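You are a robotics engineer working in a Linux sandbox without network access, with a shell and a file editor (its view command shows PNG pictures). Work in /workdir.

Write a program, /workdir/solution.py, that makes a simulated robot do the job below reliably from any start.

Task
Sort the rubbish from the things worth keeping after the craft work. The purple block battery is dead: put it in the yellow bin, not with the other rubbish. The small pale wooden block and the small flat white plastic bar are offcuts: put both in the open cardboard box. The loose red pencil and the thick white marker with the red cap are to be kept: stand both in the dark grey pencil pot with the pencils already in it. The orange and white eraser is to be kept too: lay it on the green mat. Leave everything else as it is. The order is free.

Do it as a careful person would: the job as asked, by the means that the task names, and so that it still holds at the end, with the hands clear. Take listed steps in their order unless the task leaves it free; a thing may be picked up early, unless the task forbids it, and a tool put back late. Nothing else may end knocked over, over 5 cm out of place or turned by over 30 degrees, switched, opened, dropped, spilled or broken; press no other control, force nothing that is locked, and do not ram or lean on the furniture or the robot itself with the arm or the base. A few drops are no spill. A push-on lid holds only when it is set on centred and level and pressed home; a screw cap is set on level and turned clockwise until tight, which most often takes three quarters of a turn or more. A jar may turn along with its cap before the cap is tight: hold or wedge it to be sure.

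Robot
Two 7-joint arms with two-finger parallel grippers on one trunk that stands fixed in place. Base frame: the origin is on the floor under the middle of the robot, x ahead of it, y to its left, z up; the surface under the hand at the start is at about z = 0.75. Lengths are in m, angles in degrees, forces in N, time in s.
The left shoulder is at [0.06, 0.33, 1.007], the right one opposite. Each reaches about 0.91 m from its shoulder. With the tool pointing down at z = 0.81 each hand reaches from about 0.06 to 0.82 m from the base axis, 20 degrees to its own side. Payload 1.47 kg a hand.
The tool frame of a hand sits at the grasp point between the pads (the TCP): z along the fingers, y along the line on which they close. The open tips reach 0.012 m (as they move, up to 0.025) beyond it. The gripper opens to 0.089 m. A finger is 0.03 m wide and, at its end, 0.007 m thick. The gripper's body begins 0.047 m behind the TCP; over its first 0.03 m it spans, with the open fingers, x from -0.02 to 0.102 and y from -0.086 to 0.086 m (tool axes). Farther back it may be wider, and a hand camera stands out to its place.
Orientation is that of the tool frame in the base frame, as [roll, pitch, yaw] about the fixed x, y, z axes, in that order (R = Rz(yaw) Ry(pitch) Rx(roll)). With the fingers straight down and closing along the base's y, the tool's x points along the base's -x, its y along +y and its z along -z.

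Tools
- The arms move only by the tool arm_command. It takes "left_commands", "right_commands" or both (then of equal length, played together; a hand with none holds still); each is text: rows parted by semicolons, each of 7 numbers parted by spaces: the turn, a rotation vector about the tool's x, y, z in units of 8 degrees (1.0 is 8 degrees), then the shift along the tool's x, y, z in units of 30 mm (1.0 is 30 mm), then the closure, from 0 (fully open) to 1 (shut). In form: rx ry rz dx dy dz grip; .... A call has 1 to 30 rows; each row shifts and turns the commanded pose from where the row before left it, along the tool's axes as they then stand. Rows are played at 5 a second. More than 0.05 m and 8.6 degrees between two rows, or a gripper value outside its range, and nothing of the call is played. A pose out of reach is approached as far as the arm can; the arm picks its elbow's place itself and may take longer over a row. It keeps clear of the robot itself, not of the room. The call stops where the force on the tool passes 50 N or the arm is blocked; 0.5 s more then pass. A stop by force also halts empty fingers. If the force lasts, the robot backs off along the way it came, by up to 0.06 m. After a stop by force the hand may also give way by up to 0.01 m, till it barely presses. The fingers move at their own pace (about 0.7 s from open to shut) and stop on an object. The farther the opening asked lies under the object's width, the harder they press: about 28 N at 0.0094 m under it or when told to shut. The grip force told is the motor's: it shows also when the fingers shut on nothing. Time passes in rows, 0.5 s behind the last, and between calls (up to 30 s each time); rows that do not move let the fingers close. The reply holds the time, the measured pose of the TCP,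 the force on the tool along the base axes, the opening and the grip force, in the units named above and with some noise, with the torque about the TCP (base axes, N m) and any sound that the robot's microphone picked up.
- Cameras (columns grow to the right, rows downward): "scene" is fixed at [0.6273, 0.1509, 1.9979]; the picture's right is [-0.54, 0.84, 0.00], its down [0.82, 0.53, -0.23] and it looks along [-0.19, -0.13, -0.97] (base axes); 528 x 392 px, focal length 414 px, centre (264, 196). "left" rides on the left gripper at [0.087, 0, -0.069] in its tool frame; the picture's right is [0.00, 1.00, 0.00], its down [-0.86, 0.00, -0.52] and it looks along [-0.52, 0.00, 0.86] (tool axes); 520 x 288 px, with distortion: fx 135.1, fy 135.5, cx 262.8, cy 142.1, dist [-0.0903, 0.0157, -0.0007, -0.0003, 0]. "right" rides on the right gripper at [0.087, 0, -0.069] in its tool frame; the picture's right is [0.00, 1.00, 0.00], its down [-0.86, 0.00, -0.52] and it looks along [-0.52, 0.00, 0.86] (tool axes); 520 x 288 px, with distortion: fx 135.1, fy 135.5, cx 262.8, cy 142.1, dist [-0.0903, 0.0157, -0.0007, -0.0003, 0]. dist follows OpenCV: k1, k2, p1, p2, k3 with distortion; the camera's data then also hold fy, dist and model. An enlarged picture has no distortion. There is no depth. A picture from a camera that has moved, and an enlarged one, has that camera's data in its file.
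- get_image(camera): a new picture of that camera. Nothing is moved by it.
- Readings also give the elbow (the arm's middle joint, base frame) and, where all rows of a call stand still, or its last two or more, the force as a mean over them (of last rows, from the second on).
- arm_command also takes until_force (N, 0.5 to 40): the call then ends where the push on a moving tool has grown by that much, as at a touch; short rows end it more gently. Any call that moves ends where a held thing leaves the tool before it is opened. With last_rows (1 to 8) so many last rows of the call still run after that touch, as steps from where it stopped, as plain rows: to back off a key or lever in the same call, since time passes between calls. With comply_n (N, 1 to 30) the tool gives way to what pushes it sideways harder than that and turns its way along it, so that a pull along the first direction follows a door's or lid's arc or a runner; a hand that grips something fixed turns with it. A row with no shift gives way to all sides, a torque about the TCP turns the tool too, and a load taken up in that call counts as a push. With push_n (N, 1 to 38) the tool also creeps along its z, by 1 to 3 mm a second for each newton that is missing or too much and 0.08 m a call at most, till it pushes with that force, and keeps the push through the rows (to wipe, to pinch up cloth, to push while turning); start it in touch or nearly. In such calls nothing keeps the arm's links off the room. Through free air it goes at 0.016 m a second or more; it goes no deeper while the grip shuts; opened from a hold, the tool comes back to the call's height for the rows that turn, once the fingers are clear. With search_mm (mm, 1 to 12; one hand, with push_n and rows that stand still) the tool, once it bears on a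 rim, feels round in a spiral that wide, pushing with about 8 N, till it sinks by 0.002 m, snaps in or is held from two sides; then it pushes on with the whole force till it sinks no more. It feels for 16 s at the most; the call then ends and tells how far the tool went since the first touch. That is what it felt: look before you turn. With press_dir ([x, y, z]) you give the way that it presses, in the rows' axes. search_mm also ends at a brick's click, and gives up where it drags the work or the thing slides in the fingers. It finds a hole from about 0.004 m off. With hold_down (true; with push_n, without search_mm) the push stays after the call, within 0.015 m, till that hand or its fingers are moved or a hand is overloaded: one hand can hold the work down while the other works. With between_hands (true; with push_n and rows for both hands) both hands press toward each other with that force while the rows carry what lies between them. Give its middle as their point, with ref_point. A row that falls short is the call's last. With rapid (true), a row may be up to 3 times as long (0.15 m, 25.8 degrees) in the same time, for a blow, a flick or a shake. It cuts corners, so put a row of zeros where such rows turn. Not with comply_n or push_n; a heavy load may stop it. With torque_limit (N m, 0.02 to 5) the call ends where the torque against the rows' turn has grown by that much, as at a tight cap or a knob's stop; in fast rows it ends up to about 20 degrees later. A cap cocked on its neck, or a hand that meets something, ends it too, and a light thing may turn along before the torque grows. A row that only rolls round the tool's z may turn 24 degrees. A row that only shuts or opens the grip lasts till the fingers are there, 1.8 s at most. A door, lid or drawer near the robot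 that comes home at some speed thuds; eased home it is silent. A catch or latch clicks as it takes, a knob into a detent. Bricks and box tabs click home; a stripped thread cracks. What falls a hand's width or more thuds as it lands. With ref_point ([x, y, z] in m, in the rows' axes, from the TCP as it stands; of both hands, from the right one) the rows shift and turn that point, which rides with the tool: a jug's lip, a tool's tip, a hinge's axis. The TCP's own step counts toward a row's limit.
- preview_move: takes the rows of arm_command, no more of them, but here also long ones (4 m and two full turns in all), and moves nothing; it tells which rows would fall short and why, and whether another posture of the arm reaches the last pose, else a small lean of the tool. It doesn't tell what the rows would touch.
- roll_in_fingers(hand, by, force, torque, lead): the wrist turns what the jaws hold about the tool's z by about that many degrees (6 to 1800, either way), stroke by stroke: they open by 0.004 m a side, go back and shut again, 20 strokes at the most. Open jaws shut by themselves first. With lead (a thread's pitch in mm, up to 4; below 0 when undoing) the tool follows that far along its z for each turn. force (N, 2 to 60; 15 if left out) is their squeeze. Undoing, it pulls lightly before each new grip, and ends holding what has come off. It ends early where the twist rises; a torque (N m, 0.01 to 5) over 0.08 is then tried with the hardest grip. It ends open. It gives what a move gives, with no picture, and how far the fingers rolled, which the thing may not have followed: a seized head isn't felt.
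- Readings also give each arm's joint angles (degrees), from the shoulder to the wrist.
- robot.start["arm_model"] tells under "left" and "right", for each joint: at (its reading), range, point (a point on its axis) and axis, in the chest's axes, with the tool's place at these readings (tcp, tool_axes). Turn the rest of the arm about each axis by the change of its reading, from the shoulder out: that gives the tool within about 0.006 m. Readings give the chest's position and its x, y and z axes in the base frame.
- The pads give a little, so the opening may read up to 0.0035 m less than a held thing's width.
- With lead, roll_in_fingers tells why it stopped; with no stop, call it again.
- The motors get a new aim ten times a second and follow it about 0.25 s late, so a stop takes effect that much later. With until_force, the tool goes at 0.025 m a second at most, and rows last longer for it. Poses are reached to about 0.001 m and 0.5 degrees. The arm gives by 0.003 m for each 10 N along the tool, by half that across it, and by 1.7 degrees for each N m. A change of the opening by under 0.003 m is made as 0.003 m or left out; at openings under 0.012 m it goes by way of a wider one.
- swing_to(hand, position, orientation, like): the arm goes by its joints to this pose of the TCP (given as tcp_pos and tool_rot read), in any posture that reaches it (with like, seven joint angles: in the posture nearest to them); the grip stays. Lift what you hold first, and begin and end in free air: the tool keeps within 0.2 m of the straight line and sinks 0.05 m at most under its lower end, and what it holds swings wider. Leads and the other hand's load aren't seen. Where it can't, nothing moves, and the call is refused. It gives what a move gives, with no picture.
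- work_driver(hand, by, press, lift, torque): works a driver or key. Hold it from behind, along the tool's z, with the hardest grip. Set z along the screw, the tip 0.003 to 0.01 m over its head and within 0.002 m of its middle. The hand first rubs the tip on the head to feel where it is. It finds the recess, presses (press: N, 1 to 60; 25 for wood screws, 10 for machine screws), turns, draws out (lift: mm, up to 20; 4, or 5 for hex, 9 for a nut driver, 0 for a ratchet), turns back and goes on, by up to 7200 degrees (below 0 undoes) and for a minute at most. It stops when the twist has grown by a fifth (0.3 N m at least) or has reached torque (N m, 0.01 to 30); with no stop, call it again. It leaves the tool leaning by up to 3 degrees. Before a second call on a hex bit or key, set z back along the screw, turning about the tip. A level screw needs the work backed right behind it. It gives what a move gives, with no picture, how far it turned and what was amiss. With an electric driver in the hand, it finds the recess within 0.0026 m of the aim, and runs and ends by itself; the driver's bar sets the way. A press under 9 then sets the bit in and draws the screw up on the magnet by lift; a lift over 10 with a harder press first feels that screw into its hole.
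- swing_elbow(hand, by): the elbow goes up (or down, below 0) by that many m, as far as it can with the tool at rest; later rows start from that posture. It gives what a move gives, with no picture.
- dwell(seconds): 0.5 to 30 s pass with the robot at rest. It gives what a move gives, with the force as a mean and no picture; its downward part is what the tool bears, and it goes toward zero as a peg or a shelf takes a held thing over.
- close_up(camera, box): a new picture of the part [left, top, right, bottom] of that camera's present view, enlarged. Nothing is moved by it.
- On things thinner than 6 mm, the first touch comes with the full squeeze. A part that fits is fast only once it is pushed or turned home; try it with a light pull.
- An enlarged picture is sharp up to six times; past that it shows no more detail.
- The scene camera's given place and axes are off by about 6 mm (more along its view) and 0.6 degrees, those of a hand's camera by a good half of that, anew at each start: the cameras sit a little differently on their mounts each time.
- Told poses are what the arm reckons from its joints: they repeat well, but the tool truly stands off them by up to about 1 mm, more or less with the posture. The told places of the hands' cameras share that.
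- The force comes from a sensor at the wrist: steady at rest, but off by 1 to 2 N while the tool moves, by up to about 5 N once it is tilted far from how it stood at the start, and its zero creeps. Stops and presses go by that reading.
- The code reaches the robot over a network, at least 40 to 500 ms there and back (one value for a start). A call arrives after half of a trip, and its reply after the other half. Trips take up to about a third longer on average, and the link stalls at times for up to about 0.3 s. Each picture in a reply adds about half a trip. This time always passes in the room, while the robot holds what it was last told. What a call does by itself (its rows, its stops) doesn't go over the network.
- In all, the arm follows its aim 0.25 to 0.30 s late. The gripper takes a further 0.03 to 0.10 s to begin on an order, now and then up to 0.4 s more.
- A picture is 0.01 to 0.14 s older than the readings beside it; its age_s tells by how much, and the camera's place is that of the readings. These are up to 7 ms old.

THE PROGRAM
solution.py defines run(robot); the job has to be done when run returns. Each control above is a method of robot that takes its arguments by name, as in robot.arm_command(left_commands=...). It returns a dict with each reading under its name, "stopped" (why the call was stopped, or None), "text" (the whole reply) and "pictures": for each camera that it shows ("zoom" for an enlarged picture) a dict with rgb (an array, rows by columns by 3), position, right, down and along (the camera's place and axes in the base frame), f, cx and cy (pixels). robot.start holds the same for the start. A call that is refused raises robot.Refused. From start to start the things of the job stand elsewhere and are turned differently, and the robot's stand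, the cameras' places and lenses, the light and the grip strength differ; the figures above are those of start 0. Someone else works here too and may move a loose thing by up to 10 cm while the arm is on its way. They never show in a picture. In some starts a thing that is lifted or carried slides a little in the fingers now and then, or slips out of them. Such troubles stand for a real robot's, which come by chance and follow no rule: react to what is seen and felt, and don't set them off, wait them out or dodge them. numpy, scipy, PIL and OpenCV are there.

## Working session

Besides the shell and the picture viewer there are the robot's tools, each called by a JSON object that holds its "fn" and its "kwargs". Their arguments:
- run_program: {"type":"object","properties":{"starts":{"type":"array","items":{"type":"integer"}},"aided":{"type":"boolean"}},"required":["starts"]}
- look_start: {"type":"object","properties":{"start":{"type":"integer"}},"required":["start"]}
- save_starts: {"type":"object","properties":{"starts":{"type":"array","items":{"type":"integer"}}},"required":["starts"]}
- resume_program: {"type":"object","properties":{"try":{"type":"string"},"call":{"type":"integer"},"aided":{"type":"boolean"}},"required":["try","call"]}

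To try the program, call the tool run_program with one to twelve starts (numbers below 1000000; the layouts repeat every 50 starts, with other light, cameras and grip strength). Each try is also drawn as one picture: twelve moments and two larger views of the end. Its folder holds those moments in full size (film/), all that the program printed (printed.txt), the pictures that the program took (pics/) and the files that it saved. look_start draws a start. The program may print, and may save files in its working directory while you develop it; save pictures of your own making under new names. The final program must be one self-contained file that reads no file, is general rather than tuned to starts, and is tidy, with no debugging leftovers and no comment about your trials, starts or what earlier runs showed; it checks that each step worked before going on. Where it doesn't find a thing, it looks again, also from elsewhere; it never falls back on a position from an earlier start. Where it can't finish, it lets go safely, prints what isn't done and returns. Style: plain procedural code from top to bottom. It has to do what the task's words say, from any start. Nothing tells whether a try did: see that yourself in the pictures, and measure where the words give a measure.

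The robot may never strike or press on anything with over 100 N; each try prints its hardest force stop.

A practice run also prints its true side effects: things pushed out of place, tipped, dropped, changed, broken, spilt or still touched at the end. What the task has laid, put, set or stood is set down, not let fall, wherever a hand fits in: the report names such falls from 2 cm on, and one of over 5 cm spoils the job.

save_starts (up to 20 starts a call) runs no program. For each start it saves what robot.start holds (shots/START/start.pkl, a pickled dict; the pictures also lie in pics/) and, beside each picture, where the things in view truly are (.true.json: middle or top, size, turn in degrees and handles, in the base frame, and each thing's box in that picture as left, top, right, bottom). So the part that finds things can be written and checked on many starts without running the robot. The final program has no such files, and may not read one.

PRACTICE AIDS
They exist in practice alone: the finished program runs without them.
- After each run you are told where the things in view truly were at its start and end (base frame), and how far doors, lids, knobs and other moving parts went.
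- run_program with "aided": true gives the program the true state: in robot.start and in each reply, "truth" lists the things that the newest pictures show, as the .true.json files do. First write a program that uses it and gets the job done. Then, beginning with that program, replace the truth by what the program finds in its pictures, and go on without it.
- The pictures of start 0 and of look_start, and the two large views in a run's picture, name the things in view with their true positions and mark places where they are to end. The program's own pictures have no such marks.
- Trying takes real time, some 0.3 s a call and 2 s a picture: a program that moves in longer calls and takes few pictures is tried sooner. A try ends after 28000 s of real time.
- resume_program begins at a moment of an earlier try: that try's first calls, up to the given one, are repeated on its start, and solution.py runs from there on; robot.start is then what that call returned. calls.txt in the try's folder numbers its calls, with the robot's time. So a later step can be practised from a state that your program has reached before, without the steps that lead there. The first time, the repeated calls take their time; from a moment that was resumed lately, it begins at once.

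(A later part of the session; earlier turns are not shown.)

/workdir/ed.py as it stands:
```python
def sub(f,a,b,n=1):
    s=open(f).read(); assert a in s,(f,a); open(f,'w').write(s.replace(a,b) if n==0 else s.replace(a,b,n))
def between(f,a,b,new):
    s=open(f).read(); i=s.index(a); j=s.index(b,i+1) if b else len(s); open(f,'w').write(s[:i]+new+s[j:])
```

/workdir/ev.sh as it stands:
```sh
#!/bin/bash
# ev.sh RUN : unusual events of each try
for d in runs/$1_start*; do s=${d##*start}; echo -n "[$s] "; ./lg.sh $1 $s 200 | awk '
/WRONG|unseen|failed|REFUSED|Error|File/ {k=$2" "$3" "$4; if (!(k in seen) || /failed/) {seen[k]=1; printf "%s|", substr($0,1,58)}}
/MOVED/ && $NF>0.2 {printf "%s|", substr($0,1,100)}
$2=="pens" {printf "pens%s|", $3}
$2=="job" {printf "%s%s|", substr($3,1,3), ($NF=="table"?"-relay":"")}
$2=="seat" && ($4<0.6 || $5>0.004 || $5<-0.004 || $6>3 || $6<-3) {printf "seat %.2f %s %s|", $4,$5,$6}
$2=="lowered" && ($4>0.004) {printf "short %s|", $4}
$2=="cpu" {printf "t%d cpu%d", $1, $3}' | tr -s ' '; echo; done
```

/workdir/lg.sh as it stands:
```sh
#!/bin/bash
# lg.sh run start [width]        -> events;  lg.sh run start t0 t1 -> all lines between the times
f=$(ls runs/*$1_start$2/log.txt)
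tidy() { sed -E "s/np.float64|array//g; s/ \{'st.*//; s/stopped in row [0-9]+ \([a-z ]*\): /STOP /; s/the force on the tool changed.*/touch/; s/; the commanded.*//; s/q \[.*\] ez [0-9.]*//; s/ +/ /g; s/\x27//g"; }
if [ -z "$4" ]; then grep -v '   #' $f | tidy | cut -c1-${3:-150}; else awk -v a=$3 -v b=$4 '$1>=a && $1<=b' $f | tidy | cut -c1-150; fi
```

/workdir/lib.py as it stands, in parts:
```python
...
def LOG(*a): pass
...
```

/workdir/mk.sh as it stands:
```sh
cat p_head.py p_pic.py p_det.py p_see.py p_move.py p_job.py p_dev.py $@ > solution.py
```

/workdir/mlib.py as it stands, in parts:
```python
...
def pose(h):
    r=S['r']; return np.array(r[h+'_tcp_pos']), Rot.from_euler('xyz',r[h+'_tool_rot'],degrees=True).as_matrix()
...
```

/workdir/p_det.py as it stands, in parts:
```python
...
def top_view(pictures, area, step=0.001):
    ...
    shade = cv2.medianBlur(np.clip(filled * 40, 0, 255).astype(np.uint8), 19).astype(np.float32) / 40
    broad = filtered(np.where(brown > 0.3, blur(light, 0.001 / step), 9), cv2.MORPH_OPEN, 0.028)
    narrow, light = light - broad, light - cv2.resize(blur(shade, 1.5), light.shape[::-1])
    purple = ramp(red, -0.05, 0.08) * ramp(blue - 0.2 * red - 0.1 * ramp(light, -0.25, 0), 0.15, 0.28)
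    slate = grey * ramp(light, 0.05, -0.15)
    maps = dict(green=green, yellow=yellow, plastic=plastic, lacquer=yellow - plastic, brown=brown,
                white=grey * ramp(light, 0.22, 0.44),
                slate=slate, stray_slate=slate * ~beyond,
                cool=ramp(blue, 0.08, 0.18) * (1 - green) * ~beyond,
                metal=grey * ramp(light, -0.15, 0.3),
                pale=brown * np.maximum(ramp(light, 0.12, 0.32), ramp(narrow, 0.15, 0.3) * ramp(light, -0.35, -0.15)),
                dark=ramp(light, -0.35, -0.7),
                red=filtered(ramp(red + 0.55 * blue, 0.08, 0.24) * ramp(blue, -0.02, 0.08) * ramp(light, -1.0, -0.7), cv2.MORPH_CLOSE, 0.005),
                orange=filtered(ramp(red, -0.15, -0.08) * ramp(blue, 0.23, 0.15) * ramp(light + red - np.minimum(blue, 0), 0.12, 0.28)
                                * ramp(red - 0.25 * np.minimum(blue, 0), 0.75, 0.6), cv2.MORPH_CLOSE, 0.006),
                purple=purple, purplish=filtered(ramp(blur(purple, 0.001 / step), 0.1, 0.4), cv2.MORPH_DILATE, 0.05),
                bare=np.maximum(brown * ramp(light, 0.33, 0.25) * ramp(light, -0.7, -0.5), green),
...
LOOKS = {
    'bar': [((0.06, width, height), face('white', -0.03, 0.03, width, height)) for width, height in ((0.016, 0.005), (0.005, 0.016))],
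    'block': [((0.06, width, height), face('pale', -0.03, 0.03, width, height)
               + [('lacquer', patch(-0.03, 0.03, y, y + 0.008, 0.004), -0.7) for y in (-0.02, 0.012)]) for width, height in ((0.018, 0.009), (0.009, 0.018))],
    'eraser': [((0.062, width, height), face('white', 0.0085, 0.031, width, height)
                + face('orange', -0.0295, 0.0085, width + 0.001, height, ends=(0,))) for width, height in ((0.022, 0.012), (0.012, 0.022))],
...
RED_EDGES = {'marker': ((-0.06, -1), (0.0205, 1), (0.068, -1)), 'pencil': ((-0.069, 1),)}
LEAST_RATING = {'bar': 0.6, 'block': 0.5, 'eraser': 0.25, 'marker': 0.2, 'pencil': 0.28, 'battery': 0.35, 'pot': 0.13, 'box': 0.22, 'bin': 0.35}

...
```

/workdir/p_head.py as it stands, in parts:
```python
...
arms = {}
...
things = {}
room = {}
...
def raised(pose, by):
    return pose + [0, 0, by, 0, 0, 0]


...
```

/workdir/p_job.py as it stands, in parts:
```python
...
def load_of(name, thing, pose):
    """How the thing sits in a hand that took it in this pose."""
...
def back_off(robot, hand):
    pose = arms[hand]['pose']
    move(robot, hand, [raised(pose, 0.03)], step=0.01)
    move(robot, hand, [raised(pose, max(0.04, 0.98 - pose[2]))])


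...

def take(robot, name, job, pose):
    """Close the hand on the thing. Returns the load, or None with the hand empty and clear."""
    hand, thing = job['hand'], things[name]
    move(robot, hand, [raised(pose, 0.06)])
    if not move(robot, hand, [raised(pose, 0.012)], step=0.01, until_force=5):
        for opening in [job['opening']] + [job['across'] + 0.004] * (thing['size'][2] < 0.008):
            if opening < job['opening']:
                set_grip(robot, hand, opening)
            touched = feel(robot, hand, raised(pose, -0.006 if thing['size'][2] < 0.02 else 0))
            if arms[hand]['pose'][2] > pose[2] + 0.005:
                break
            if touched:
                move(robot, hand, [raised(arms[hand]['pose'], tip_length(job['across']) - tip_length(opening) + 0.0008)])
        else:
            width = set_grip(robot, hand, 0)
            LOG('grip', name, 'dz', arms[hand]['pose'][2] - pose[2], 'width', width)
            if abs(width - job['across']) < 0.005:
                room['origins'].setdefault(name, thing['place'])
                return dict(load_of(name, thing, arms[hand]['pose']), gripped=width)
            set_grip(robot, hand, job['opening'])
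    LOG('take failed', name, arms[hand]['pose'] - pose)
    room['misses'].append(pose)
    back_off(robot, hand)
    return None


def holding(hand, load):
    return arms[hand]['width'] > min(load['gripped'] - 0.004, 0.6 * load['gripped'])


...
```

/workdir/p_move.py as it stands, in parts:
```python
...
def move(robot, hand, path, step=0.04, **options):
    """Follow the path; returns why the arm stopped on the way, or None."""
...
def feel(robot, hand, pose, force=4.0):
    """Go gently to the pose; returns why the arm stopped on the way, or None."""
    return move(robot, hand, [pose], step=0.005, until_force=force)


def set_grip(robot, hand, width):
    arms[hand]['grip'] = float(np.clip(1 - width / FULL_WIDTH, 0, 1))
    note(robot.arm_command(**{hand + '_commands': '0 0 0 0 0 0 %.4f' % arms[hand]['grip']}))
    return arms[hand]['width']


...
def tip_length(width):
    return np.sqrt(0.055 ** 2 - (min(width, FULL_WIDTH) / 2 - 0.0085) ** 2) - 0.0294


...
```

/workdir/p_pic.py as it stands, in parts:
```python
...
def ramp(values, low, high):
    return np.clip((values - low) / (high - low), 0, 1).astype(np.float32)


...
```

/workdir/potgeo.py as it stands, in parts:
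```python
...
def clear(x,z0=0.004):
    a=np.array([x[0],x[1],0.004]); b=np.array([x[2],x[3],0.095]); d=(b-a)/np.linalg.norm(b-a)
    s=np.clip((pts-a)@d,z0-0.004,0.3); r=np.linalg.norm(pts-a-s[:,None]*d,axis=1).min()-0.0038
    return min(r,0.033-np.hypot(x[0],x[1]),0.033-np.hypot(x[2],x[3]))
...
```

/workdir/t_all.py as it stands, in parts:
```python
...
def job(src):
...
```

View /workdir/pics/z.png

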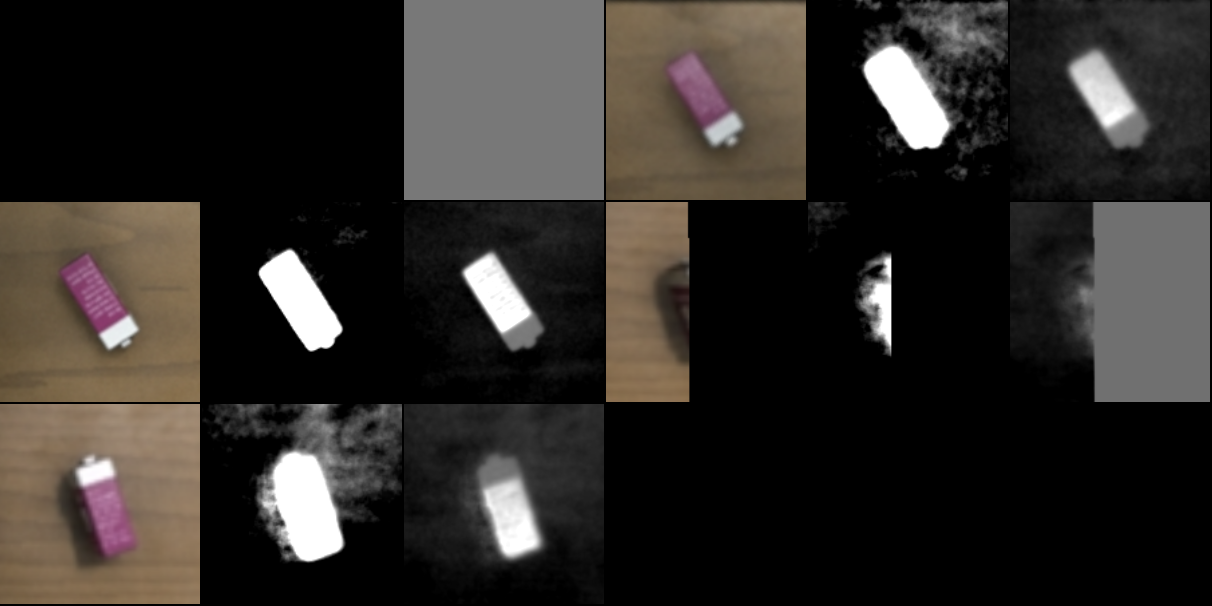

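```bash
cd /workdir && python - <<'E'
from ed import *
sub('p_det.py',"cool=ramp(blue, 0.08, 0.18)","cool=ramp(blue, 0.17, 0.26)")
sub('p_det.py',"'eraser': 0.25,","'eraser': 0.4,")
between('p_job.py',"def take(robot","def holding",'''def straddle(robot, job, pose, height):
    """Lower the open fingers to the thing's rest, on both sides of it. True if nothing was in their way."""
    hand = job['hand']
    if move(robot, hand, [raised(pose, 0.06)]) or move(robot, hand, [raised(pose, 0.012)], step=0.01, until_force=5):
        return False
    for opening in [job['opening']] + [job['across'] + 0.004] * (height < 0.008):
        if opening < job['opening']:
            set_grip(robot, hand, opening)
        touched = feel(robot, hand, raised(pose, -0.006 if height < 0.02 else 0))
        if arms[hand]['pose'][2] > pose[2] + 0.005:
            return False
        if touched:
            move(robot, hand, [raised(arms[hand]['pose'], tip_length(job['across']) - tip_length(opening) + 0.0008)])
    return True


def take(robot, name, job, pose):
    """Close the hand on the thing. Returns the load, or None with the hand empty and clear."""
    hand, thing = job['hand'], things[name]
    if straddle(robot, job, pose, thing['size'][2]):
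        width = set_grip(robot, hand, 0)
        LOG('grip', name, 'dz', arms[hand]['pose'][2] - pose[2], 'width', width)
        for size in [thing['size']] + [size for size, _ in LOOKS[name] if size[0] == thing['size'][0]]:
            load = load_of(name, dict(thing, size=size), arms[hand]['pose'])
            if abs(width - load['width']) < 0.004:
                room['origins'].setdefault(name, thing['place'])
                return dict(load, gripped=width)
        set_grip(robot, hand, job['opening'])
    LOG('take failed', name, arms[hand]['pose'] - pose)
    room['misses'].append(pose)
    back_off(robot, hand)
    return None


''')
E
python t_all.py battery -v | cut -c1-150 | head -8; sh mk.sh; python -c "import solution"
```

```text
battery S  26 true [0.65 0.81 0.84 0.85 0.86 0.88] far [0.32 0.28 0.27 0.24] S d27 [  0.779   0.397 103.803] err 3.7
     S d21 0.65 near 0.00  sla1.00 met1.00 met1.00 str1.00 str1.00 lac1.00 lac1.00 gro1.00 pur0.65
     S d39 0.81 near 0.55  sla0.89 met0.99 met1.00 str1.00 str1.00 lac1.00 lac1.00 gro0.92 pur1.00
battery H  28 true [0.56 0.59 0.65 0.68 0.69 0.84] far [0.25 0.   0.   0.  ] H 017/22@1381 [ 0.283 -0.012 35.711] err 2.4
     H 015/5@111 0.56 near 0.24  sla0.96 met0.66 met0.84 str1.00 str1.00 lac1.00 lac1.00 gro1.00 pur1.00
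     H 017/22@197 0.59 near 0.17 lying coo1.00 coo1.00 coo0.92 coo0.92 coo0.95 coo0.78 pur0.93
     H 017/22@127 0.86 near 0.75  sla1.00 met0.88 met0.97 str1.00 str1.00 lac1.00 lac1.00 gro1.00 pur1.00
battery H bin 11 true [0.11 0.22 0.24 0.27 0.27 0.29] far [0 0 0 0] H 014/6@129 None err 2.9
```

{"fn": "run_program", "kwargs": {"starts": [12,19,20,23,25,26], "aided": true}}

```text
start 12: the program ran to its end; ended at 570 s after 321 calls; force stops 0; side effects: none; picture: runs/018_start12/film.png
truly, at the start (base frame, m): block battery middle [0.303, -0.018, 0.774], turned 99.0 degrees; used battery bin middle [0.386, -0.422, 0.812], turned -103.0 degrees; beech block middle [0.399, -0.063, 0.754], turned -134.0 degrees; open cardboard box middle [0.378, 0.265, 0.82], turned -4.0 degrees; acrylic bar middle [0.65, 0.2, 0.755], turned -90.0 degrees; eraser middle [0.319, -0.187, 0.756], turned -68.0 degrees; craft mat middle [0.816, 0.0, 0.751], turned -90.0 degrees; blunt pencil middle [0.393, 0.044, 0.753], turned 62.0 degrees; pencil pot middle [0.53, 0.05, 0.797], turned -90.0 degrees; marker pen middle [0.5, -0.162, 0.759], turned -82.0 degrees; pencil middle [0.518, 0.067, 0.831], turned 153.0 degrees; pencil middle [0.526, 0.032, 0.828], turned -76.0 degrees; pencil middle [0.535, 0.065, 0.825], turned 107.0 degrees; pencil middle [0.517, 0.047, 0.82], turned -132.0 degrees; pencil middle [0.55, 0.052, 0.83], turned 38.0 degrees; pencil middle [0.545, 0.038, 0.83], turned -13.0 degrees
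truly, at the end (base frame, m): block battery middle [0.376, -0.445, 0.778], turned -12.0 degrees; used battery bin middle [0.386, -0.422, 0.812], turned -103.0 degrees; beech block middle [0.372, 0.221, 0.76], turned 86.0 degrees; open cardboard box middle [0.378, 0.265, 0.82], turned -4.0 degrees; acrylic bar middle [0.378, 0.3, 0.758], turned -93.0 degrees; eraser middle [0.65, 0.232, 0.759], turned 0.0 degrees; craft mat middle [0.816, 0.0, 0.751], turned -90.0 degrees; blunt pencil middle [0.512, 0.057, 0.823], turned -110.0 degrees; pencil pot middle [0.534, 0.045, 0.797], turned -97.0 degrees; marker pen middle [0.535, 0.029, 0.822], turned -34.0 degrees
truly, parts that move: shavings drawer slides from 0 (shut) to 48 (open) mm: -0 at the start, -0 to -0 on the way, -0 at the end; glue gun trigger slides from 0 (shut) to 10 (open) mm: -0 at the start, -0 to -0 on the way, -0 at the end; tester button slides from 0 (shut) to 2 (open) mm: -0 at the start, -0 to -0 on the way, -0 at the end

start 19: the program ran to its end; ended at 580 s after 295 calls; force stops 0; side effects: acrylic bar was dropped, not set down; acrylic bar was let fall 14 cm into its place; picture: runs/018_start19/film.png
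truly, at the start (base frame, m): block battery middle [0.461, -0.017, 0.774], turned 55.0 degrees; used battery bin middle [0.356, -0.495, 0.812], turned -13.0 degrees; beech block middle [0.519, -0.045, 0.754], turned -27.0 degrees; open cardboard box middle [0.394, 0.392, 0.82], turned -17.0 degrees; acrylic bar middle [0.65, 0.25, 0.755], turned -90.0 degrees; eraser middle [0.353, -0.088, 0.756], turned -22.0 degrees; craft mat middle [0.816, 0.05, 0.751], turned -90.0 degrees; blunt pencil middle [0.309, 0.053, 0.753], turned -80.0 degrees; pencil pot middle [0.53, 0.1, 0.797], turned -90.0 degrees; marker pen middle [0.381, -0.274, 0.759], turned -112.0 degrees; pencil middle [0.518, 0.117, 0.831], turned 153.0 degrees; pencil middle [0.526, 0.082, 0.828], turned -76.0 degrees; pencil middle [0.517, 0.097, 0.82], turned -132.0 degrees; pencil middle [0.535, 0.115, 0.825], turned 107.0 degrees; pencil middle [0.545, 0.088, 0.83], turned -13.0 degrees; pencil middle [0.55, 0.102, 0.83], turned 38.0 degrees
truly, at the end (base frame, m): block battery middle [0.377, -0.501, 0.778], turned 76.0 degrees; used battery bin middle [0.356, -0.495, 0.812], turned -13.0 degrees; beech block middle [0.413, 0.424, 0.76], turned -91.0 degrees; open cardboard box middle [0.394, 0.392, 0.82], turned -17.0 degrees; acrylic bar middle [0.368, 0.373, 0.758], turned 74.0 degrees; eraser middle [0.659, 0.28, 0.759], turned 0.0 degrees; craft mat middle [0.816, 0.05, 0.751], turned -90.0 degrees; blunt pencil middle [0.55, 0.116, 0.823], turned -163.0 degrees; pencil pot middle [0.531, 0.099, 0.797], turned -90.0 degrees; marker pen middle [0.511, 0.109, 0.824], turned 85.0 degrees
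truly, parts that move: shavings drawer slides from 0 (shut) to 48 (open) mm: -0 at the start, -0 to -0 on the way, -0 at the end; glue gun trigger slides from 0 (shut) to 10 (open) mm: -0 at the start, -0 to -0 on the way, -0 at the end; tester button slides from 0 (shut) to 2 (open) mm: -0 at the start, -0 to -0 on the way, -0 at the end

start 20: the program ran to its end; ended at 556 s after 319 calls; force stops 0; side effects: none; picture: runs/018_start20/film.png
truly, at the start (base frame, m): block battery middle [0.414, 0.019, 0.774], turned -7.0 degrees; used battery bin middle [0.355, -0.417, 0.812], turned -180.0 degrees; beech block middle [0.238, 0.069, 0.754], turned 56.0 degrees; open cardboard box middle [0.313, 0.556, 0.82], turned 166.0 degrees; acrylic bar middle [0.6, 0.3, 0.755], turned -90.0 degrees; eraser middle [0.44, -0.088, 0.756], turned -91.0 degrees; craft mat middle [0.766, 0.1, 0.751], turned -90.0 degrees; blunt pencil middle [0.328, -0.006, 0.753], turned 72.0 degrees; pencil pot middle [0.48, 0.15, 0.797], turned -90.0 degrees; marker pen middle [0.506, -0.057, 0.759], turned -82.0 degrees; pencil middle [0.468, 0.167, 0.831], turned 153.0 degrees; pencil middle [0.476, 0.132, 0.828], turned -76.0 degrees; pencil middle [0.467, 0.147, 0.82], turned -132.0 degrees; pencil middle [0.485, 0.165, 0.825], turned 107.0 degrees; pencil middle [0.495, 0.138, 0.83], turned -13.0 degrees; pencil middle [0.5, 0.152, 0.83], turned 38.0 degrees
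truly, at the end (base frame, m): block battery middle [0.377, -0.417, 0.778], turned 0.0 degrees; used battery bin middle [0.355, -0.417, 0.812], turned -180.0 degrees; beech block middle [0.323, 0.589, 0.76], turned 76.0 degrees; open cardboard box middle [0.313, 0.556, 0.82], turned 166.0 degrees; acrylic bar middle [0.308, 0.524, 0.758], turned 76.0 degrees; eraser middle [0.611, 0.331, 0.759], turned 0.0 degrees; craft mat middle [0.766, 0.1, 0.751], turned -90.0 degrees; blunt pencil middle [0.459, 0.164, 0.823], turned -48.0 degrees; pencil pot middle [0.481, 0.152, 0.797], turned -92.0 degrees; marker pen middle [0.499, 0.167, 0.822], turned 121.0 degrees
truly, parts that move: shavings drawer slides from 0 (shut) to 48 (open) mm: -0 at the start, -0 to -0 on the way, -0 at the end; glue gun trigger slides from 0 (shut) to 10 (open) mm: -0 at the start, -0 to -0 on the way, -0 at the end; tester button slides from 0 (shut) to 2 (open) mm: -0 at the start, -0 to -0 on the way, -0 at the end; spare switch button slides from 0 (shut) to 2 (open) mm: -0 at the start, -0 to -0 on the way, -0 at the end

start 23: the program ran to its end; ended at 577 s after 311 calls; force stops 0; side effects: acrylic bar was dropped, not set down; acrylic bar was let fall 15 cm into its place; picture: runs/018_start23/film.png
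truly, at the start (base frame, m): block battery middle [0.429, -0.093, 0.774], turned -112.0 degrees; used battery bin middle [0.43, -0.454, 0.812], turned 0.0 degrees; beech block middle [0.412, -0.198, 0.754], turned -159.0 degrees; open cardboard box middle [0.42, 0.376, 0.82], turned 25.0 degrees; acrylic bar middle [0.7, 0.2, 0.755], turned -90.0 degrees; eraser middle [0.345, -0.06, 0.756], turned -12.0 degrees; craft mat middle [0.866, 0.0, 0.751], turned -90.0 degrees; blunt pencil middle [0.441, 0.02, 0.753], turned 119.0 degrees; pencil pot middle [0.58, 0.05, 0.797], turned -90.0 degrees; marker pen middle [0.582, -0.216, 0.759], turned 126.0 degrees; pencil middle [0.568, 0.067, 0.831], turned 153.0 degrees; pencil middle [0.567, 0.047, 0.82], turned -132.0 degrees; pencil middle [0.576, 0.032, 0.828], turned -76.0 degrees; pencil middle [0.585, 0.065, 0.825], turned 107.0 degrees; pencil middle [0.595, 0.038, 0.83], turned -13.0 degrees; pencil middle [0.6, 0.052, 0.83], turned 38.0 degrees
truly, at the end (base frame, m): block battery middle [0.45, -0.454, 0.778], turned -180.0 degrees; used battery bin middle [0.43, -0.454, 0.812], turned 0.0 degrees; beech block middle [0.405, 0.406, 0.76], turned 115.0 degrees; open cardboard box middle [0.42, 0.376, 0.82], turned 25.0 degrees; acrylic bar middle [0.466, 0.396, 0.758], turned -68.0 degrees; eraser middle [0.7, 0.231, 0.759], turned 0.0 degrees; craft mat middle [0.866, 0.0, 0.751], turned -90.0 degrees; blunt pencil middle [0.582, 0.026, 0.823], turned -30.0 degrees; pencil pot middle [0.576, 0.052, 0.797], turned -94.0 degrees; marker pen middle [0.558, 0.064, 0.821], turned 129.0 degrees
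truly, parts that move: shavings drawer slides from 0 (shut) to 48 (open) mm: -0 at the start, -0 to -0 on the way, -0 at the end; glue gun trigger slides from 0 (shut) to 10 (open) mm: -0 at the start, -0 to -0 on the way, -0 at the end; tester button slides from 0 (shut) to 2 (open) mm: -0 at the start, -0 to -0 on the way, -0 at the end

start 25: the program ran to its end; ended at 818 s after 407 calls; force stops 0; side effects: none; picture: runs/018_start25/film.png
truly, at the start (base frame, m): block battery middle [0.503, -0.339, 0.774], turned -172.0 degrees; used battery bin middle [0.39, -0.31, 0.812], turned 0.0 degrees; beech block middle [0.286, -0.148, 0.754], turned 65.0 degrees; open cardboard box middle [0.372, 0.356, 0.82], turned -141.0 degrees; acrylic bar middle [0.65, 0.25, 0.755], turned -90.0 degrees; eraser middle [0.404, 0.052, 0.756], turned 24.0 degrees; craft mat middle [0.816, 0.05, 0.751], turned -90.0 degrees; blunt pencil middle [0.354, 0.156, 0.753], turned 8.0 degrees; pencil pot middle [0.53, 0.1, 0.797], turned -90.0 degrees; marker pen middle [0.547, -0.078, 0.759], turned 114.0 degrees; pencil middle [0.518, 0.117, 0.831], turned 153.0 degrees; pencil middle [0.526, 0.082, 0.828], turned -76.0 degrees; pencil middle [0.517, 0.097, 0.82], turned -132.0 degrees; pencil middle [0.535, 0.115, 0.825], turned 107.0 degrees; pencil middle [0.545, 0.088, 0.83], turned -13.0 degrees; pencil middle [0.55, 0.102, 0.83], turned 38.0 degrees
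truly, at the end (base frame, m): block battery middle [0.409, -0.314, 0.778], turned 179.0 degrees; used battery bin middle [0.39, -0.31, 0.813], turned 0.0 degrees; beech block middle [0.4, 0.324, 0.76], turned -50.0 degrees; open cardboard box middle [0.372, 0.356, 0.82], turned -141.0 degrees; acrylic bar middle [0.356, 0.377, 0.758], turned -50.0 degrees; eraser middle [0.649, 0.29, 0.759], turned -180.0 degrees; craft mat middle [0.816, 0.05, 0.751], turned -90.0 degrees; blunt pencil middle [0.504, 0.11, 0.823], turned -66.0 degrees; pencil pot middle [0.531, 0.102, 0.797], turned -92.0 degrees; marker pen middle [0.548, 0.119, 0.824], turned 133.0 degrees
truly, parts that move: shavings drawer slides from 0 (shut) to 48 (open) mm: -0 at the start, -0 to -0 on the way, -0 at the end; glue gun trigger slides from 0 (shut) to 10 (open) mm: -0 at the start, -0 to -0 on the way, -0 at the end; tester button slides from 0 (shut) to 2 (open) mm: -0 at the start, -0 to -0 on the way, -0 at the end

start 26: the program ran to its end; ended at 655 s after 352 calls; force stops 0; side effects: acrylic bar was dropped, not set down; acrylic bar was let fall 16 cm into its place; picture: runs/018_start26/film.png
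truly, at the start (base frame, m): block battery middle [0.435, 0.025, 0.774], turned -100.0 degrees; used battery bin middle [0.304, -0.522, 0.812], turned 103.0 degrees; beech block middle [0.443, -0.072, 0.754], turned 91.0 degrees; open cardboard box middle [0.371, 0.508, 0.82], turned 179.0 degrees; acrylic bar middle [0.6, 0.25, 0.755], turned -90.0 degrees; eraser middle [0.312, -0.119, 0.756], turned 163.0 degrees; craft mat middle [0.766, 0.05, 0.751], turned -90.0 degrees; blunt pencil middle [0.259, 0.142, 0.753], turned -111.0 degrees; pencil pot middle [0.48, 0.1, 0.797], turned -90.0 degrees; marker pen middle [0.475, -0.161, 0.759], turned -24.0 degrees; pencil middle [0.468, 0.117, 0.831], turned 153.0 degrees; pencil middle [0.476, 0.082, 0.828], turned -76.0 degrees; pencil middle [0.485, 0.115, 0.825], turned 107.0 degrees; pencil middle [0.467, 0.097, 0.82], turned -132.0 degrees; pencil middle [0.495, 0.088, 0.83], turned -13.0 degrees; pencil middle [0.5, 0.102, 0.83], turned 38.0 degrees
truly, at the end (base frame, m): block battery middle [0.311, -0.55, 0.778], turned 102.0 degrees; used battery bin middle [0.304, -0.522, 0.812], turned 103.0 degrees; beech block middle [0.373, 0.53, 0.76], turned 90.0 degrees; open cardboard box middle [0.371, 0.508, 0.82], turned 179.0 degrees; acrylic bar middle [0.409, 0.461, 0.758], turned 18.0 degrees; eraser middle [0.61, 0.28, 0.759], turned -180.0 degrees; craft mat middle [0.766, 0.05, 0.751], turned -90.0 degrees; blunt pencil middle [0.458, 0.108, 0.823], turned -127.0 degrees; pencil pot middle [0.48, 0.1, 0.797], turned -91.0 degrees; marker pen middle [0.498, 0.114, 0.822], turned 77.0 degrees
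truly, parts that move: shavings drawer slides from 0 (shut) to 48 (open) mm: -0 at the start, -0 to -0 on the way, -0 at the end; glue gun trigger slides from 0 (shut) to 10 (open) mm: -0 at the start, -0 to -0 on the way, -0 at the end; tester button slides from 0 (shut) to 2 (open) mm: -0 at the start, -0 to -0 on the way, -0 at the end
```

```bash
cd /workdir && ./ev.sh 018
```

```text
[12] pens6|bat|bar| 159.2 WRONG bar hand 1.00 [-0.7 -3. -0.8]|blo| 224.2 WRONG block hand 1.00 [-2.2 -2.3 -0.6]|era|mar-relay| 323.0 WRONG marker hand 0.83 [ 2.4 -4.4 0.2]|mar| 399.6 WRONG pot hand 0.18 [-1. -4.7 0. ]|pens7|pen-relay|short 0.0051| 471.2 deliver failed pencil 0.0|pen| 510.0 WRONG pencil hand 0.88 [ 1.7 -2.5 -0.3]|pens6| 564.6 unseen pencil scene| 564.6 unseen battery scene| 564.6 unseen marker scene|t564 cpu135
[19] pens6|bat|bar|short 0.0808| 187.2 deliver failed bar 0.0|blo|era|mar-relay| 337.9 WRONG marker hand 0.86 [-0.6 -4.6 -1.4]|mar|mar|pens7|pen|seat 0.72 0.0 16.5|seat 0.53 0 0|seat 0.64 0.0 16.0|seat 0.50 0 0|pens7| 574.3 unseen pencil scene| 574.3 unseen battery scene| 574.3 unseen marker scene|t574 cpu150
[20] pens6|bat|bar|blo| 224.7 WRONG box hand 0.38 [ 16.6 -26.6 89. ]| 260.7 WRONG block hand 0.98 [ 1.9 2.9 -0.8]|era|mar-relay| 326.4 WRONG marker hand 0.84 [ 2.2 -4. -0.4]|mar|pens7|pen-relay|pen|pens6| 550.3 unseen pencil scene| 550.3 unseen battery scene| 550.3 unseen block scene| 550.3 unseen marker scene|t550 cpu138
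[23] pens6|bat|bar| 184.7 MOVED acrylic bar [0.7, 0.2, 0.756] -91.0 -> [0.466, 0.396, 0.758] -68.0 180 hand 0.23| 184.7 deliver failed bar 0.0|blo|era|mar|mar|pens7|pen-relay|pen|pens7| 569.6 unseen pencil scene| 569.6 unseen battery scene| 569.6 unseen marker scene|t569 cpu142
[25] pens6|bat| 124.2 unseen battery hand|bat|bar|blo|era|mar-relay| 367.3 WRONG marker hand 0.64 [ 1.2 -4.6 -0.6]| 373.8 take failed marker [ 0.0015 -0.0002 0.0127 -0.1275 |mar-relay|mar| 478.7 deliver failed marker 0.0|pens6|mar|pens7|pen-relay| 626.1 take failed pencil [ 0.0021 -0.0014 0.0048 0.0743 0|pen-relay|pen|seat 0.79 0.0 -7.0| 742.2 unseen pot hand|pens7| 807.9 unseen pencil scene| 807.9 unseen battery scene| 807.9 unseen marker scene|t807 cpu171
[26] pens6|bat| 138.8 unseen bin hand|bar| 194.4 deliver failed bar 0.0|bar| 244.2 deliver failed bar 0.0| 253.4 WRONG bar scene 0.75 [-7.2 -4.2 0.4]|blo|era| 364.4 deliver failed eraser 0.0|era|mar-relay|mar| 508.4 WRONG marker hand 0.70 [-1.8 -4.3 -1.2]|pens7|pen|pens7| 647.1 unseen pencil scene| 647.1 unseen battery scene| 647.1 unseen marker scene|t647 cpu144
```

```bash
cd /workdir && ./lg.sh 018 19 163 188 | cut -c1-135; echo; ./lg.sh 018 23 174 186 | cut -c1-135; echo; ./lg.sh 018 26 183 195 | cut -c1-135;  ./lg.sh 018 26 228 245 | cut -c1-135; grep -h 'grip bar' runs/01[2-8]*/log.txt | awk '{printf "%s/%s ", $5,$NF}'
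```

```text
 163.2 #86 l [0.6505 0.2482 0.8498] w 0.0384 F [-0.2, -0.4, -0.3] 
 163.2 # spot bar hand 1.00 [ 0.651 0.251 89.024]
 163.2 # err bar hand 1.00 [ 0.6 0.7 -1. ]
 164.7 #88 l [0.6508 0.2505 0.8397] w 0.0384 F [0.2, -0.3, -0.3] 
 167.6 #89 l [0.6509 0.2501 0.791 ] w 0.0384 F [-0.5, -0.3, -0.1] 
 169.4 #90 l [0.6502 0.2511 0.7773] w 0.0384 F [-0.4, -0.3, 0.1] STOP touch
 170.7 #91 l [0.6499 0.2511 0.7781] w 0.0384 F [-0.2, -0.3, -0.7] 
 171.7 #92 l [0.6502 0.251 0.7793] w 0.0204 F [-0.3, -0.3, -0.4] 
 172.8 #93 l [0.6503 0.251 0.7783] w 0.0204 F [-0.4, -0.1, 0.3] STOP touch
 174.1 #94 l [0.6504 0.251 0.7792] w 0.0204 F [0.0, -0.2, -0.5] 
 175.1 #95 l [0.6505 0.251 0.7794] w 0.0161 F [-0.3, -0.2, 0.4] 
 175.1 grip bar dz -0.0002 width 0.0161
 175.1 goal bar [ 0.386 0.3664 0.7794 253. -0.1 0. ] worth 0.0277 drop 0.0000
 175.1 carry 25 [0.06 0.06 0.11 0.16 0.19 0.19 0.19 0.24 0.24]
 181.9 #96 l [0.3858 0.366 0.9897] w 0.0161 F [0.2, -0.3, -0.4] 
 181.9 # truth acrylic bar [0.65, 0.25, 0.756] -91.0 -> [0.386, 0.367, 0.966] 73.0 1 hand 0.02
 181.9 # spot box hand 0.80 [ 0.395 0.394 163. ]
 181.9 # err box hand 0.80 [0.9 2.1 0. ]
 181.9 site box [ 0.0001 -0.0012 0. ]
 184.8 #98 l [0.3867 0.365 0.8602] w 0.0 F [-0.1, 0.0, -0.1] STOP the held thing left the tool
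 184.8 MOVED acrylic bar [0.386, 0.367, 0.966] 73.0 -> [0.368, 0.373, 0.758] 74.0 180 hand 0.10
 184.8 lowered bar 0.0808 0.0
 187.2 #99 l [0.3865 0.3652 0.9897] w 0.0 F [0.1, -0.2, -0.1] 
 187.2 deliver failed bar 0.0

 174.4 #98 l [0.6998 0.2001 0.7791] w 0.0379 F [-0.1, 0.2, -0.2] 
 175.6 #99 l [0.6998 0.2002 0.779 ] w 0.0199 F [-0.2, 0.0, -0.2] 
 176.9 #100 l [0.7001 0.1999 0.7783] w 0.0199 F [0.0, -0.1, 0.2] STOP touch
 178.2 #101 l [0.7 0.1999 0.7792] w 0.0199 F [-0.1, 0.0, -0.3] 
 179.3 #102 l [0.7 0.1999 0.7791] w 0.0161 F [-0.1, 0.0, -0.2] 
 179.3 grip bar dz -0.0005 width 0.0161
 179.3 goal bar [ 0.4064 0.4004 0.7791 115. 0. 0. ] worth 0.0276 drop 0.0000
 179.3 carry 23 [0.06 0.06 0.1 0.15 0.18 0.19 0.2 0.24]
 184.7 #103 l [0.4225 0.3944 0.9818] w 0.0 F [-0.3, -0.1, -0.5] STOP the held thing left the tool
 184.7 MOVED acrylic bar [0.7, 0.2, 0.756] -91.0 -> [0.466, 0.396, 0.758] -68.0 180 hand 0.23
 184.7 deliver failed bar 0.0
 185.8 #104 l [0.4223 0.3943 0.9818] w 0.0247 F [0.0, -0.2, -0.1] 

 184.5 #97 l [0.6002 0.2482 0.7777] w 0.0376 F [-0.5, 0.0, 1.0] STOP touch
 185.8 #98 l [0.6003 0.2484 0.7795] w 0.0376 F [0.4, -0.1, 0.1] 
 186.9 #99 l [0.6003 0.2484 0.7795] w 0.0196 F [0.3, -0.1, 0.1] 
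 188.2 #100 l [0.6006 0.2482 0.7787] w 0.0196 F [-0.2, -0.3, 0.5] STOP touch
 189.6 #101 l [0.6008 0.2482 0.7795] w 0.0196 F [0.1, -0.1, -0.1] 
 190.7 #102 l [0.6008 0.2482 0.7795] w 0.016 F [-0.1, -0.1, 0.1] 
 190.7 grip bar dz -0.0001 width 0.016
 190.7 goal bar [ 0.3716 0.4708 0.7795 269. 0.1 0. ] worth 0.0278 drop 0.0000
 190.7 carry 29 [0.06 0.06 0.1 0.15 0.18 0.19 0.19 0.19 0.23 0.24]
 194.4 #103 l [0.5333 0.3549 0.9202] w 0.0 F [-0.1, 0.1, -0.3] STOP the held thing left the tool
 194.4 MOVED acrylic bar [0.6, 0.25, 0.756] -91.0 -> [0.519, 0.319, 0.752] -77.0 0 hand 0.17
 194.4 deliver failed bar 0.0
 230.3 #123 l [0.5186 0.3174 0.789 ] w 0.038 F [0.3, 0.3, 0.2] 
 232.0 #124 l [0.5191 0.3174 0.7776] w 0.038 F [-0.8, 1.0, 1.7] STOP touch
 233.4 #125 l [0.5196 0.3173 0.7792] w 0.038 F [0.3, 0.1, 0.0] 
 234.6 #126 l [0.5197 0.3173 0.7792] w 0.02 F [0.2, 0.0, 0.0] 
 235.9 #127 l [0.5196 0.3176 0.7753] w 0.02 F [0.1, 0.1, -0.1] STOP touch
 237.2 #128 l [0.5196 0.3176 0.7766] w 0.02 F [0.2, 0.1, 0.1] 
 238.3 #129 l [0.5197 0.3176 0.7768] w 0.016 F [0.0, 0.0, 0.4] 
 238.3 grip bar dz 0.0002 width 0.016
 238.3 goal bar [ 0.3716 0.4709 0.7798 269. 0. 0. ] worth 0.0278 drop 0.0000
 238.3 carry 29 [0.16 0.18 0.19 0.19 0.19 0.19 0.19 0.21 0.24 0.24]
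 244.2 #130 l [0.4164 0.4402 0.9437] w 0.0 F [0.2, 0.3, -0.2] STOP the held thing left the tool
 244.2 MOVED acrylic bar [0.519, 0.319, 0.753] -78.0 -> [0.409, 0.461, 0.758] 18.0 180 hand 0.19
 244.2 deliver failed bar 0.0
-0.0009/0.0161 -0.0007/0.0161 -0.0003/0.016 -0.0002/0.0161 0.0/0.0159 -0.0006/0.0161 0.0003/0.0163 -0.0011/0.0161 -0.0001/0.0161 0.0008/0.0161 -0.0018/0.016 0.0025/0.016 -0.0012/0.0161 -0.0008/0.0161 0.0002/0.016 -0.0006/0.0161 0.0024/0.0 -0.0004/0.0 0.0024/0.0 -0.0016/0.016 -0.0022/0.0165 -0.0005/0.0161 -0.0002/0.0161 -0.0006/0.016 -0.0005/0.0161 -0.0001/0.016 -0.0001/0.016 0.0002/0.016 
```

```bash
cd /workdir && ./lg.sh 018 25 360 375 | cut -c1-130; echo; ./lg.sh 018 25 615 627 | cut -c1-130; echo; ./lg.sh 018 12 462 472 | cut -c1-130; echo; ./lg.sh 018 19 495 560 | grep -v -E 'spot|err|carry' | cut -c1-130 | head -40
```

```text
 361.3 #184 r [ 0.4757 -0.5669 1.0246] w 0.0265 F [0.6, 1.0, -0.1] 
 364.4 #185 r [ 0.5456 -0.0795 0.9995] w 0.0265 F [0.3, 0.5, 0.3] 
 367.3 #186 r [ 0.5454 -0.078 0.8475] w 0.0398 F [0.1, 0.6, 0.0] 
 367.3 # spot marker hand 0.64 [ 0.548 -0.083 113.428]
 367.3 WRONG marker hand 0.64 [ 1.2 -4.6 -0.6]
 369.3 #188 r [ 0.5479 -0.083 0.8362] w 0.0398 F [0.0, 0.6, 0.2] 
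 372.4 #189 r [ 0.5491 -0.0829 0.7897] w 0.0398 F [0.9, 0.5, 3.2] 
 372.4 # truth marker pen [0.547, -0.078, 0.759] 114.0 -> [0.545, -0.027, 0.759] 113.0 5 hand 0.06
 373.8 #190 r [ 0.5497 -0.0828 0.7893] w 0.0398 F [0.9, 0.6, 2.3] STOP touch
 373.8 take failed marker [ 0.0015 -0.0002 0.0127 -0.1275 0. -0.4 ]

 616.8 #304 l [0.3181 0.1515 0.7749] w 0.0296 F [-0.5, -0.1, 1.7] STOP touch
 618.2 #305 l [0.3179 0.1516 0.7758] w 0.0296 F [-0.2, -0.2, 0.3] 
 619.7 #306 l [0.3179 0.1516 0.7758] w 0.0117 F [-0.2, -0.5, 0.2] 
 620.9 #307 l [0.3183 0.1511 0.7753] w 0.0117 F [-0.4, -0.6, 0.4] STOP touch
 622.4 #308 l [0.3182 0.1512 0.7761] w 0.0117 F [-0.3, -0.4, 0.2] 
 623.6 #309 l [0.3188 0.1506 0.7801] w 0.0035 F [-2.4, 1.3, 9.7] 
 623.6 grip pencil dz 0.0037 width 0.0035
 626.1 #310 l [0.3194 0.1508 0.7812] w 0.03 F [0.0, -0.3, 0.3] 
 626.1 # truth blunt pencil [0.355, 0.155, 0.753] 7.0 -> [0.356, 0.146, 0.753] 7.0 120 hand 0.05
 626.1 take failed pencil [ 0.0021 -0.0014 0.0048 0.0743 0.2 0.1 ]

 466.1 #256 l [0.3602 0.0407 0.8055] w 0.0079 F [-0.1, 0.2, 0.4] 
 466.1 # truth blunt pencil [0.394, 0.044, 0.754] 63.0 -> [0.361, 0.041, 0.783] 180.0 1 hand 0.02
 468.2 #257 l [0.3601 0.0394 0.7812] w 0.0 F [-0.8, 0.0, 2.3] STOP touch
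 468.2 # truth blunt pencil [0.361, 0.041, 0.783] 180.0 -> [0.361, 0.038, 0.753] 180.0 0 hand 0.03
 468.2 lowered pencil 0.0051 0.0
 471.2 #258 l [0.3609 0.0392 0.9796] w 0.0 F [-0.3, 0.2, 0.1] 
 471.2 deliver failed pencil 0.0

 502.4 #252 l [0.4965 0.0567 1.0635] w 0.0079 F [-0.2, 0.0, -0.4] 
 502.4 # truth blunt pencil [0.31, 0.053, 0.754] -80.0 -> [0.496, 0.059, 1.001] 133.0 69 hand 0.06
 505.3 #253 l [0.5471 0.0915 1.0502] w 0.0079 F [0.3, 0.1, -0.2] 
 505.3 # truth blunt pencil [0.496, 0.059, 1.001] 133.0 -> [0.551, 0.115, 0.992] -178.0 90 hand 0.06
 505.3 site pot [0.0007 0.0013 0. ]
 505.3 seat pencil 0.71541613 0.0 16.5 0.0 0.0 16.5
 505.3 goal pencil [ 0.5482 0.0956 0.9021 84. -18.5 0. ] worth 0.0073 drop 0.0140 clear 0.0055 spare 0.0034
 514.5 #256 l [0.5486 0.0955 1.05 ] w 0.0079 F [-0.1, 0.3, -0.5] 
 514.5 # truth blunt pencil [0.551, 0.115, 0.992] -178.0 -> [0.55, 0.102, 0.987] 87.0 74 hand 0.06
 514.5 site pot [0. 0.0003 0. ]
 514.5 seat pencil 0.5297966 0 0 0.5297966 0.0 1.0
 514.5 goal pencil [ 0.5478 0.0913 0.8957 84. -35. 0. ] worth 0.0068 drop 0.0140 clear 0.0047 spare 0.0034
 523.8 #259 l [0.5474 0.0911 1.0505] w 0.0079 F [0.1, 0.1, -0.4] 
 523.8 # truth blunt pencil [0.55, 0.102, 0.987] 87.0 -> [0.551, 0.115, 0.992] -179.0 90 hand 0.06
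 523.8 site pot [0.0009 0.0011 0. ]
 523.8 # truth blunt pencil [0.551, 0.115, 0.992] -180.0 -> [0.551, 0.115, 0.992] 180.0 90 hand 0.06
 523.8 seat pencil 0.63961315 0.0 16.0 0.38164204 0.0 16.0
 523.8 goal pencil [ 0.5482 0.0954 0.9019 84. -19. 0. ] worth 0.0073 drop 0.0140 clear 0.0055 spare 0.0034
 532.6 #262 l [0.5482 0.0953 1.0494] w 0.0079 F [0.2, 0.4, -0.5] 
 532.6 # truth blunt pencil [0.551, 0.115, 0.992] 180.0 -> [0.549, 0.103, 0.987] 85.0 74 hand 0.06
 532.6 site pot [0.0002 0.0005 0. ]
 532.6 seat pencil 0.7037962 0 0 0.7037962 0.0 1.0
 532.6 goal pencil [ 0.5478 0.0913 0.8957 84. -35. 0. ] worth 0.0068 drop 0.0140 clear 0.0047 spare 0.0034
 541.5 #265 l [0.5481 0.0911 1.0503] w 0.0079 F [0.2, -0.2, -0.5] 
 541.5 # truth blunt pencil [0.549, 0.103, 0.987] 85.0 -> [0.551, 0.115, 0.992] -180.0 90 hand 0.06
 541.5 # truth blunt pencil [0.551, 0.115, 0.992] -180.0 -> [0.551, 0.115, 0.992] 180.0 90 hand 0.06
 541.5 site pot [0.0009 0.0014 0. ]
 541.5 seat pencil 0.49684697 0 0 0.39165068 0.0 16.5
 543.2 #268 l [0.544 0.0886 1.0503] w 0.0079 F [0.0, 0.2, -0.6] 
 543.2 # truth blunt pencil [0.551, 0.115, 0.992] 180.0 -> [0.547, 0.113, 0.992] 179.0 90 hand 0.06
 550.0 #269 l [0.5476 0.0911 0.9075] w 0.0079 F [-0.1, -0.2, -0.6] 
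 550.0 # truth blunt pencil [0.547, 0.113, 0.992] 179.0 -> [0.551, 0.115, 0.849] 179.0 90 hand 0.06
 551.7 #270 l [0.5478 0.0912 0.8956] w 0.0079 F [0.0, -0.1, -0.5] 
 551.7 # truth blunt pencil [0.551, 0.115, 0.849] 179.0 -> [0.551, 0.115, 0.838] -140.0 91 hand 0.06
 551.7 lowered pencil -0.0001 0.0079
 552.7 #271 l [0.5479 0.0912 0.8957] w 0.0168 F [0.0, 0.0, -0.2] 
 552.7 MOVED blunt pencil [0.551, 0.115, 0.838] -140.0 -> [0.55, 0.116, 0.823] -163.0 90 hand 0.08
 554.6 #272 l [0.5475 0.0916 0.9256] w 0.0168 F [-0.1, 0.0, -0.4] 
 556.1 #273 l [0.5478 0.0914 0.9801] w 0.0168 F [0.0, -0.3, -0.3] 
 557.8 #274 l [0.4651 0.1656 1. ] w 0.0168 F [-0.3, 0.1, -0.5] 
```

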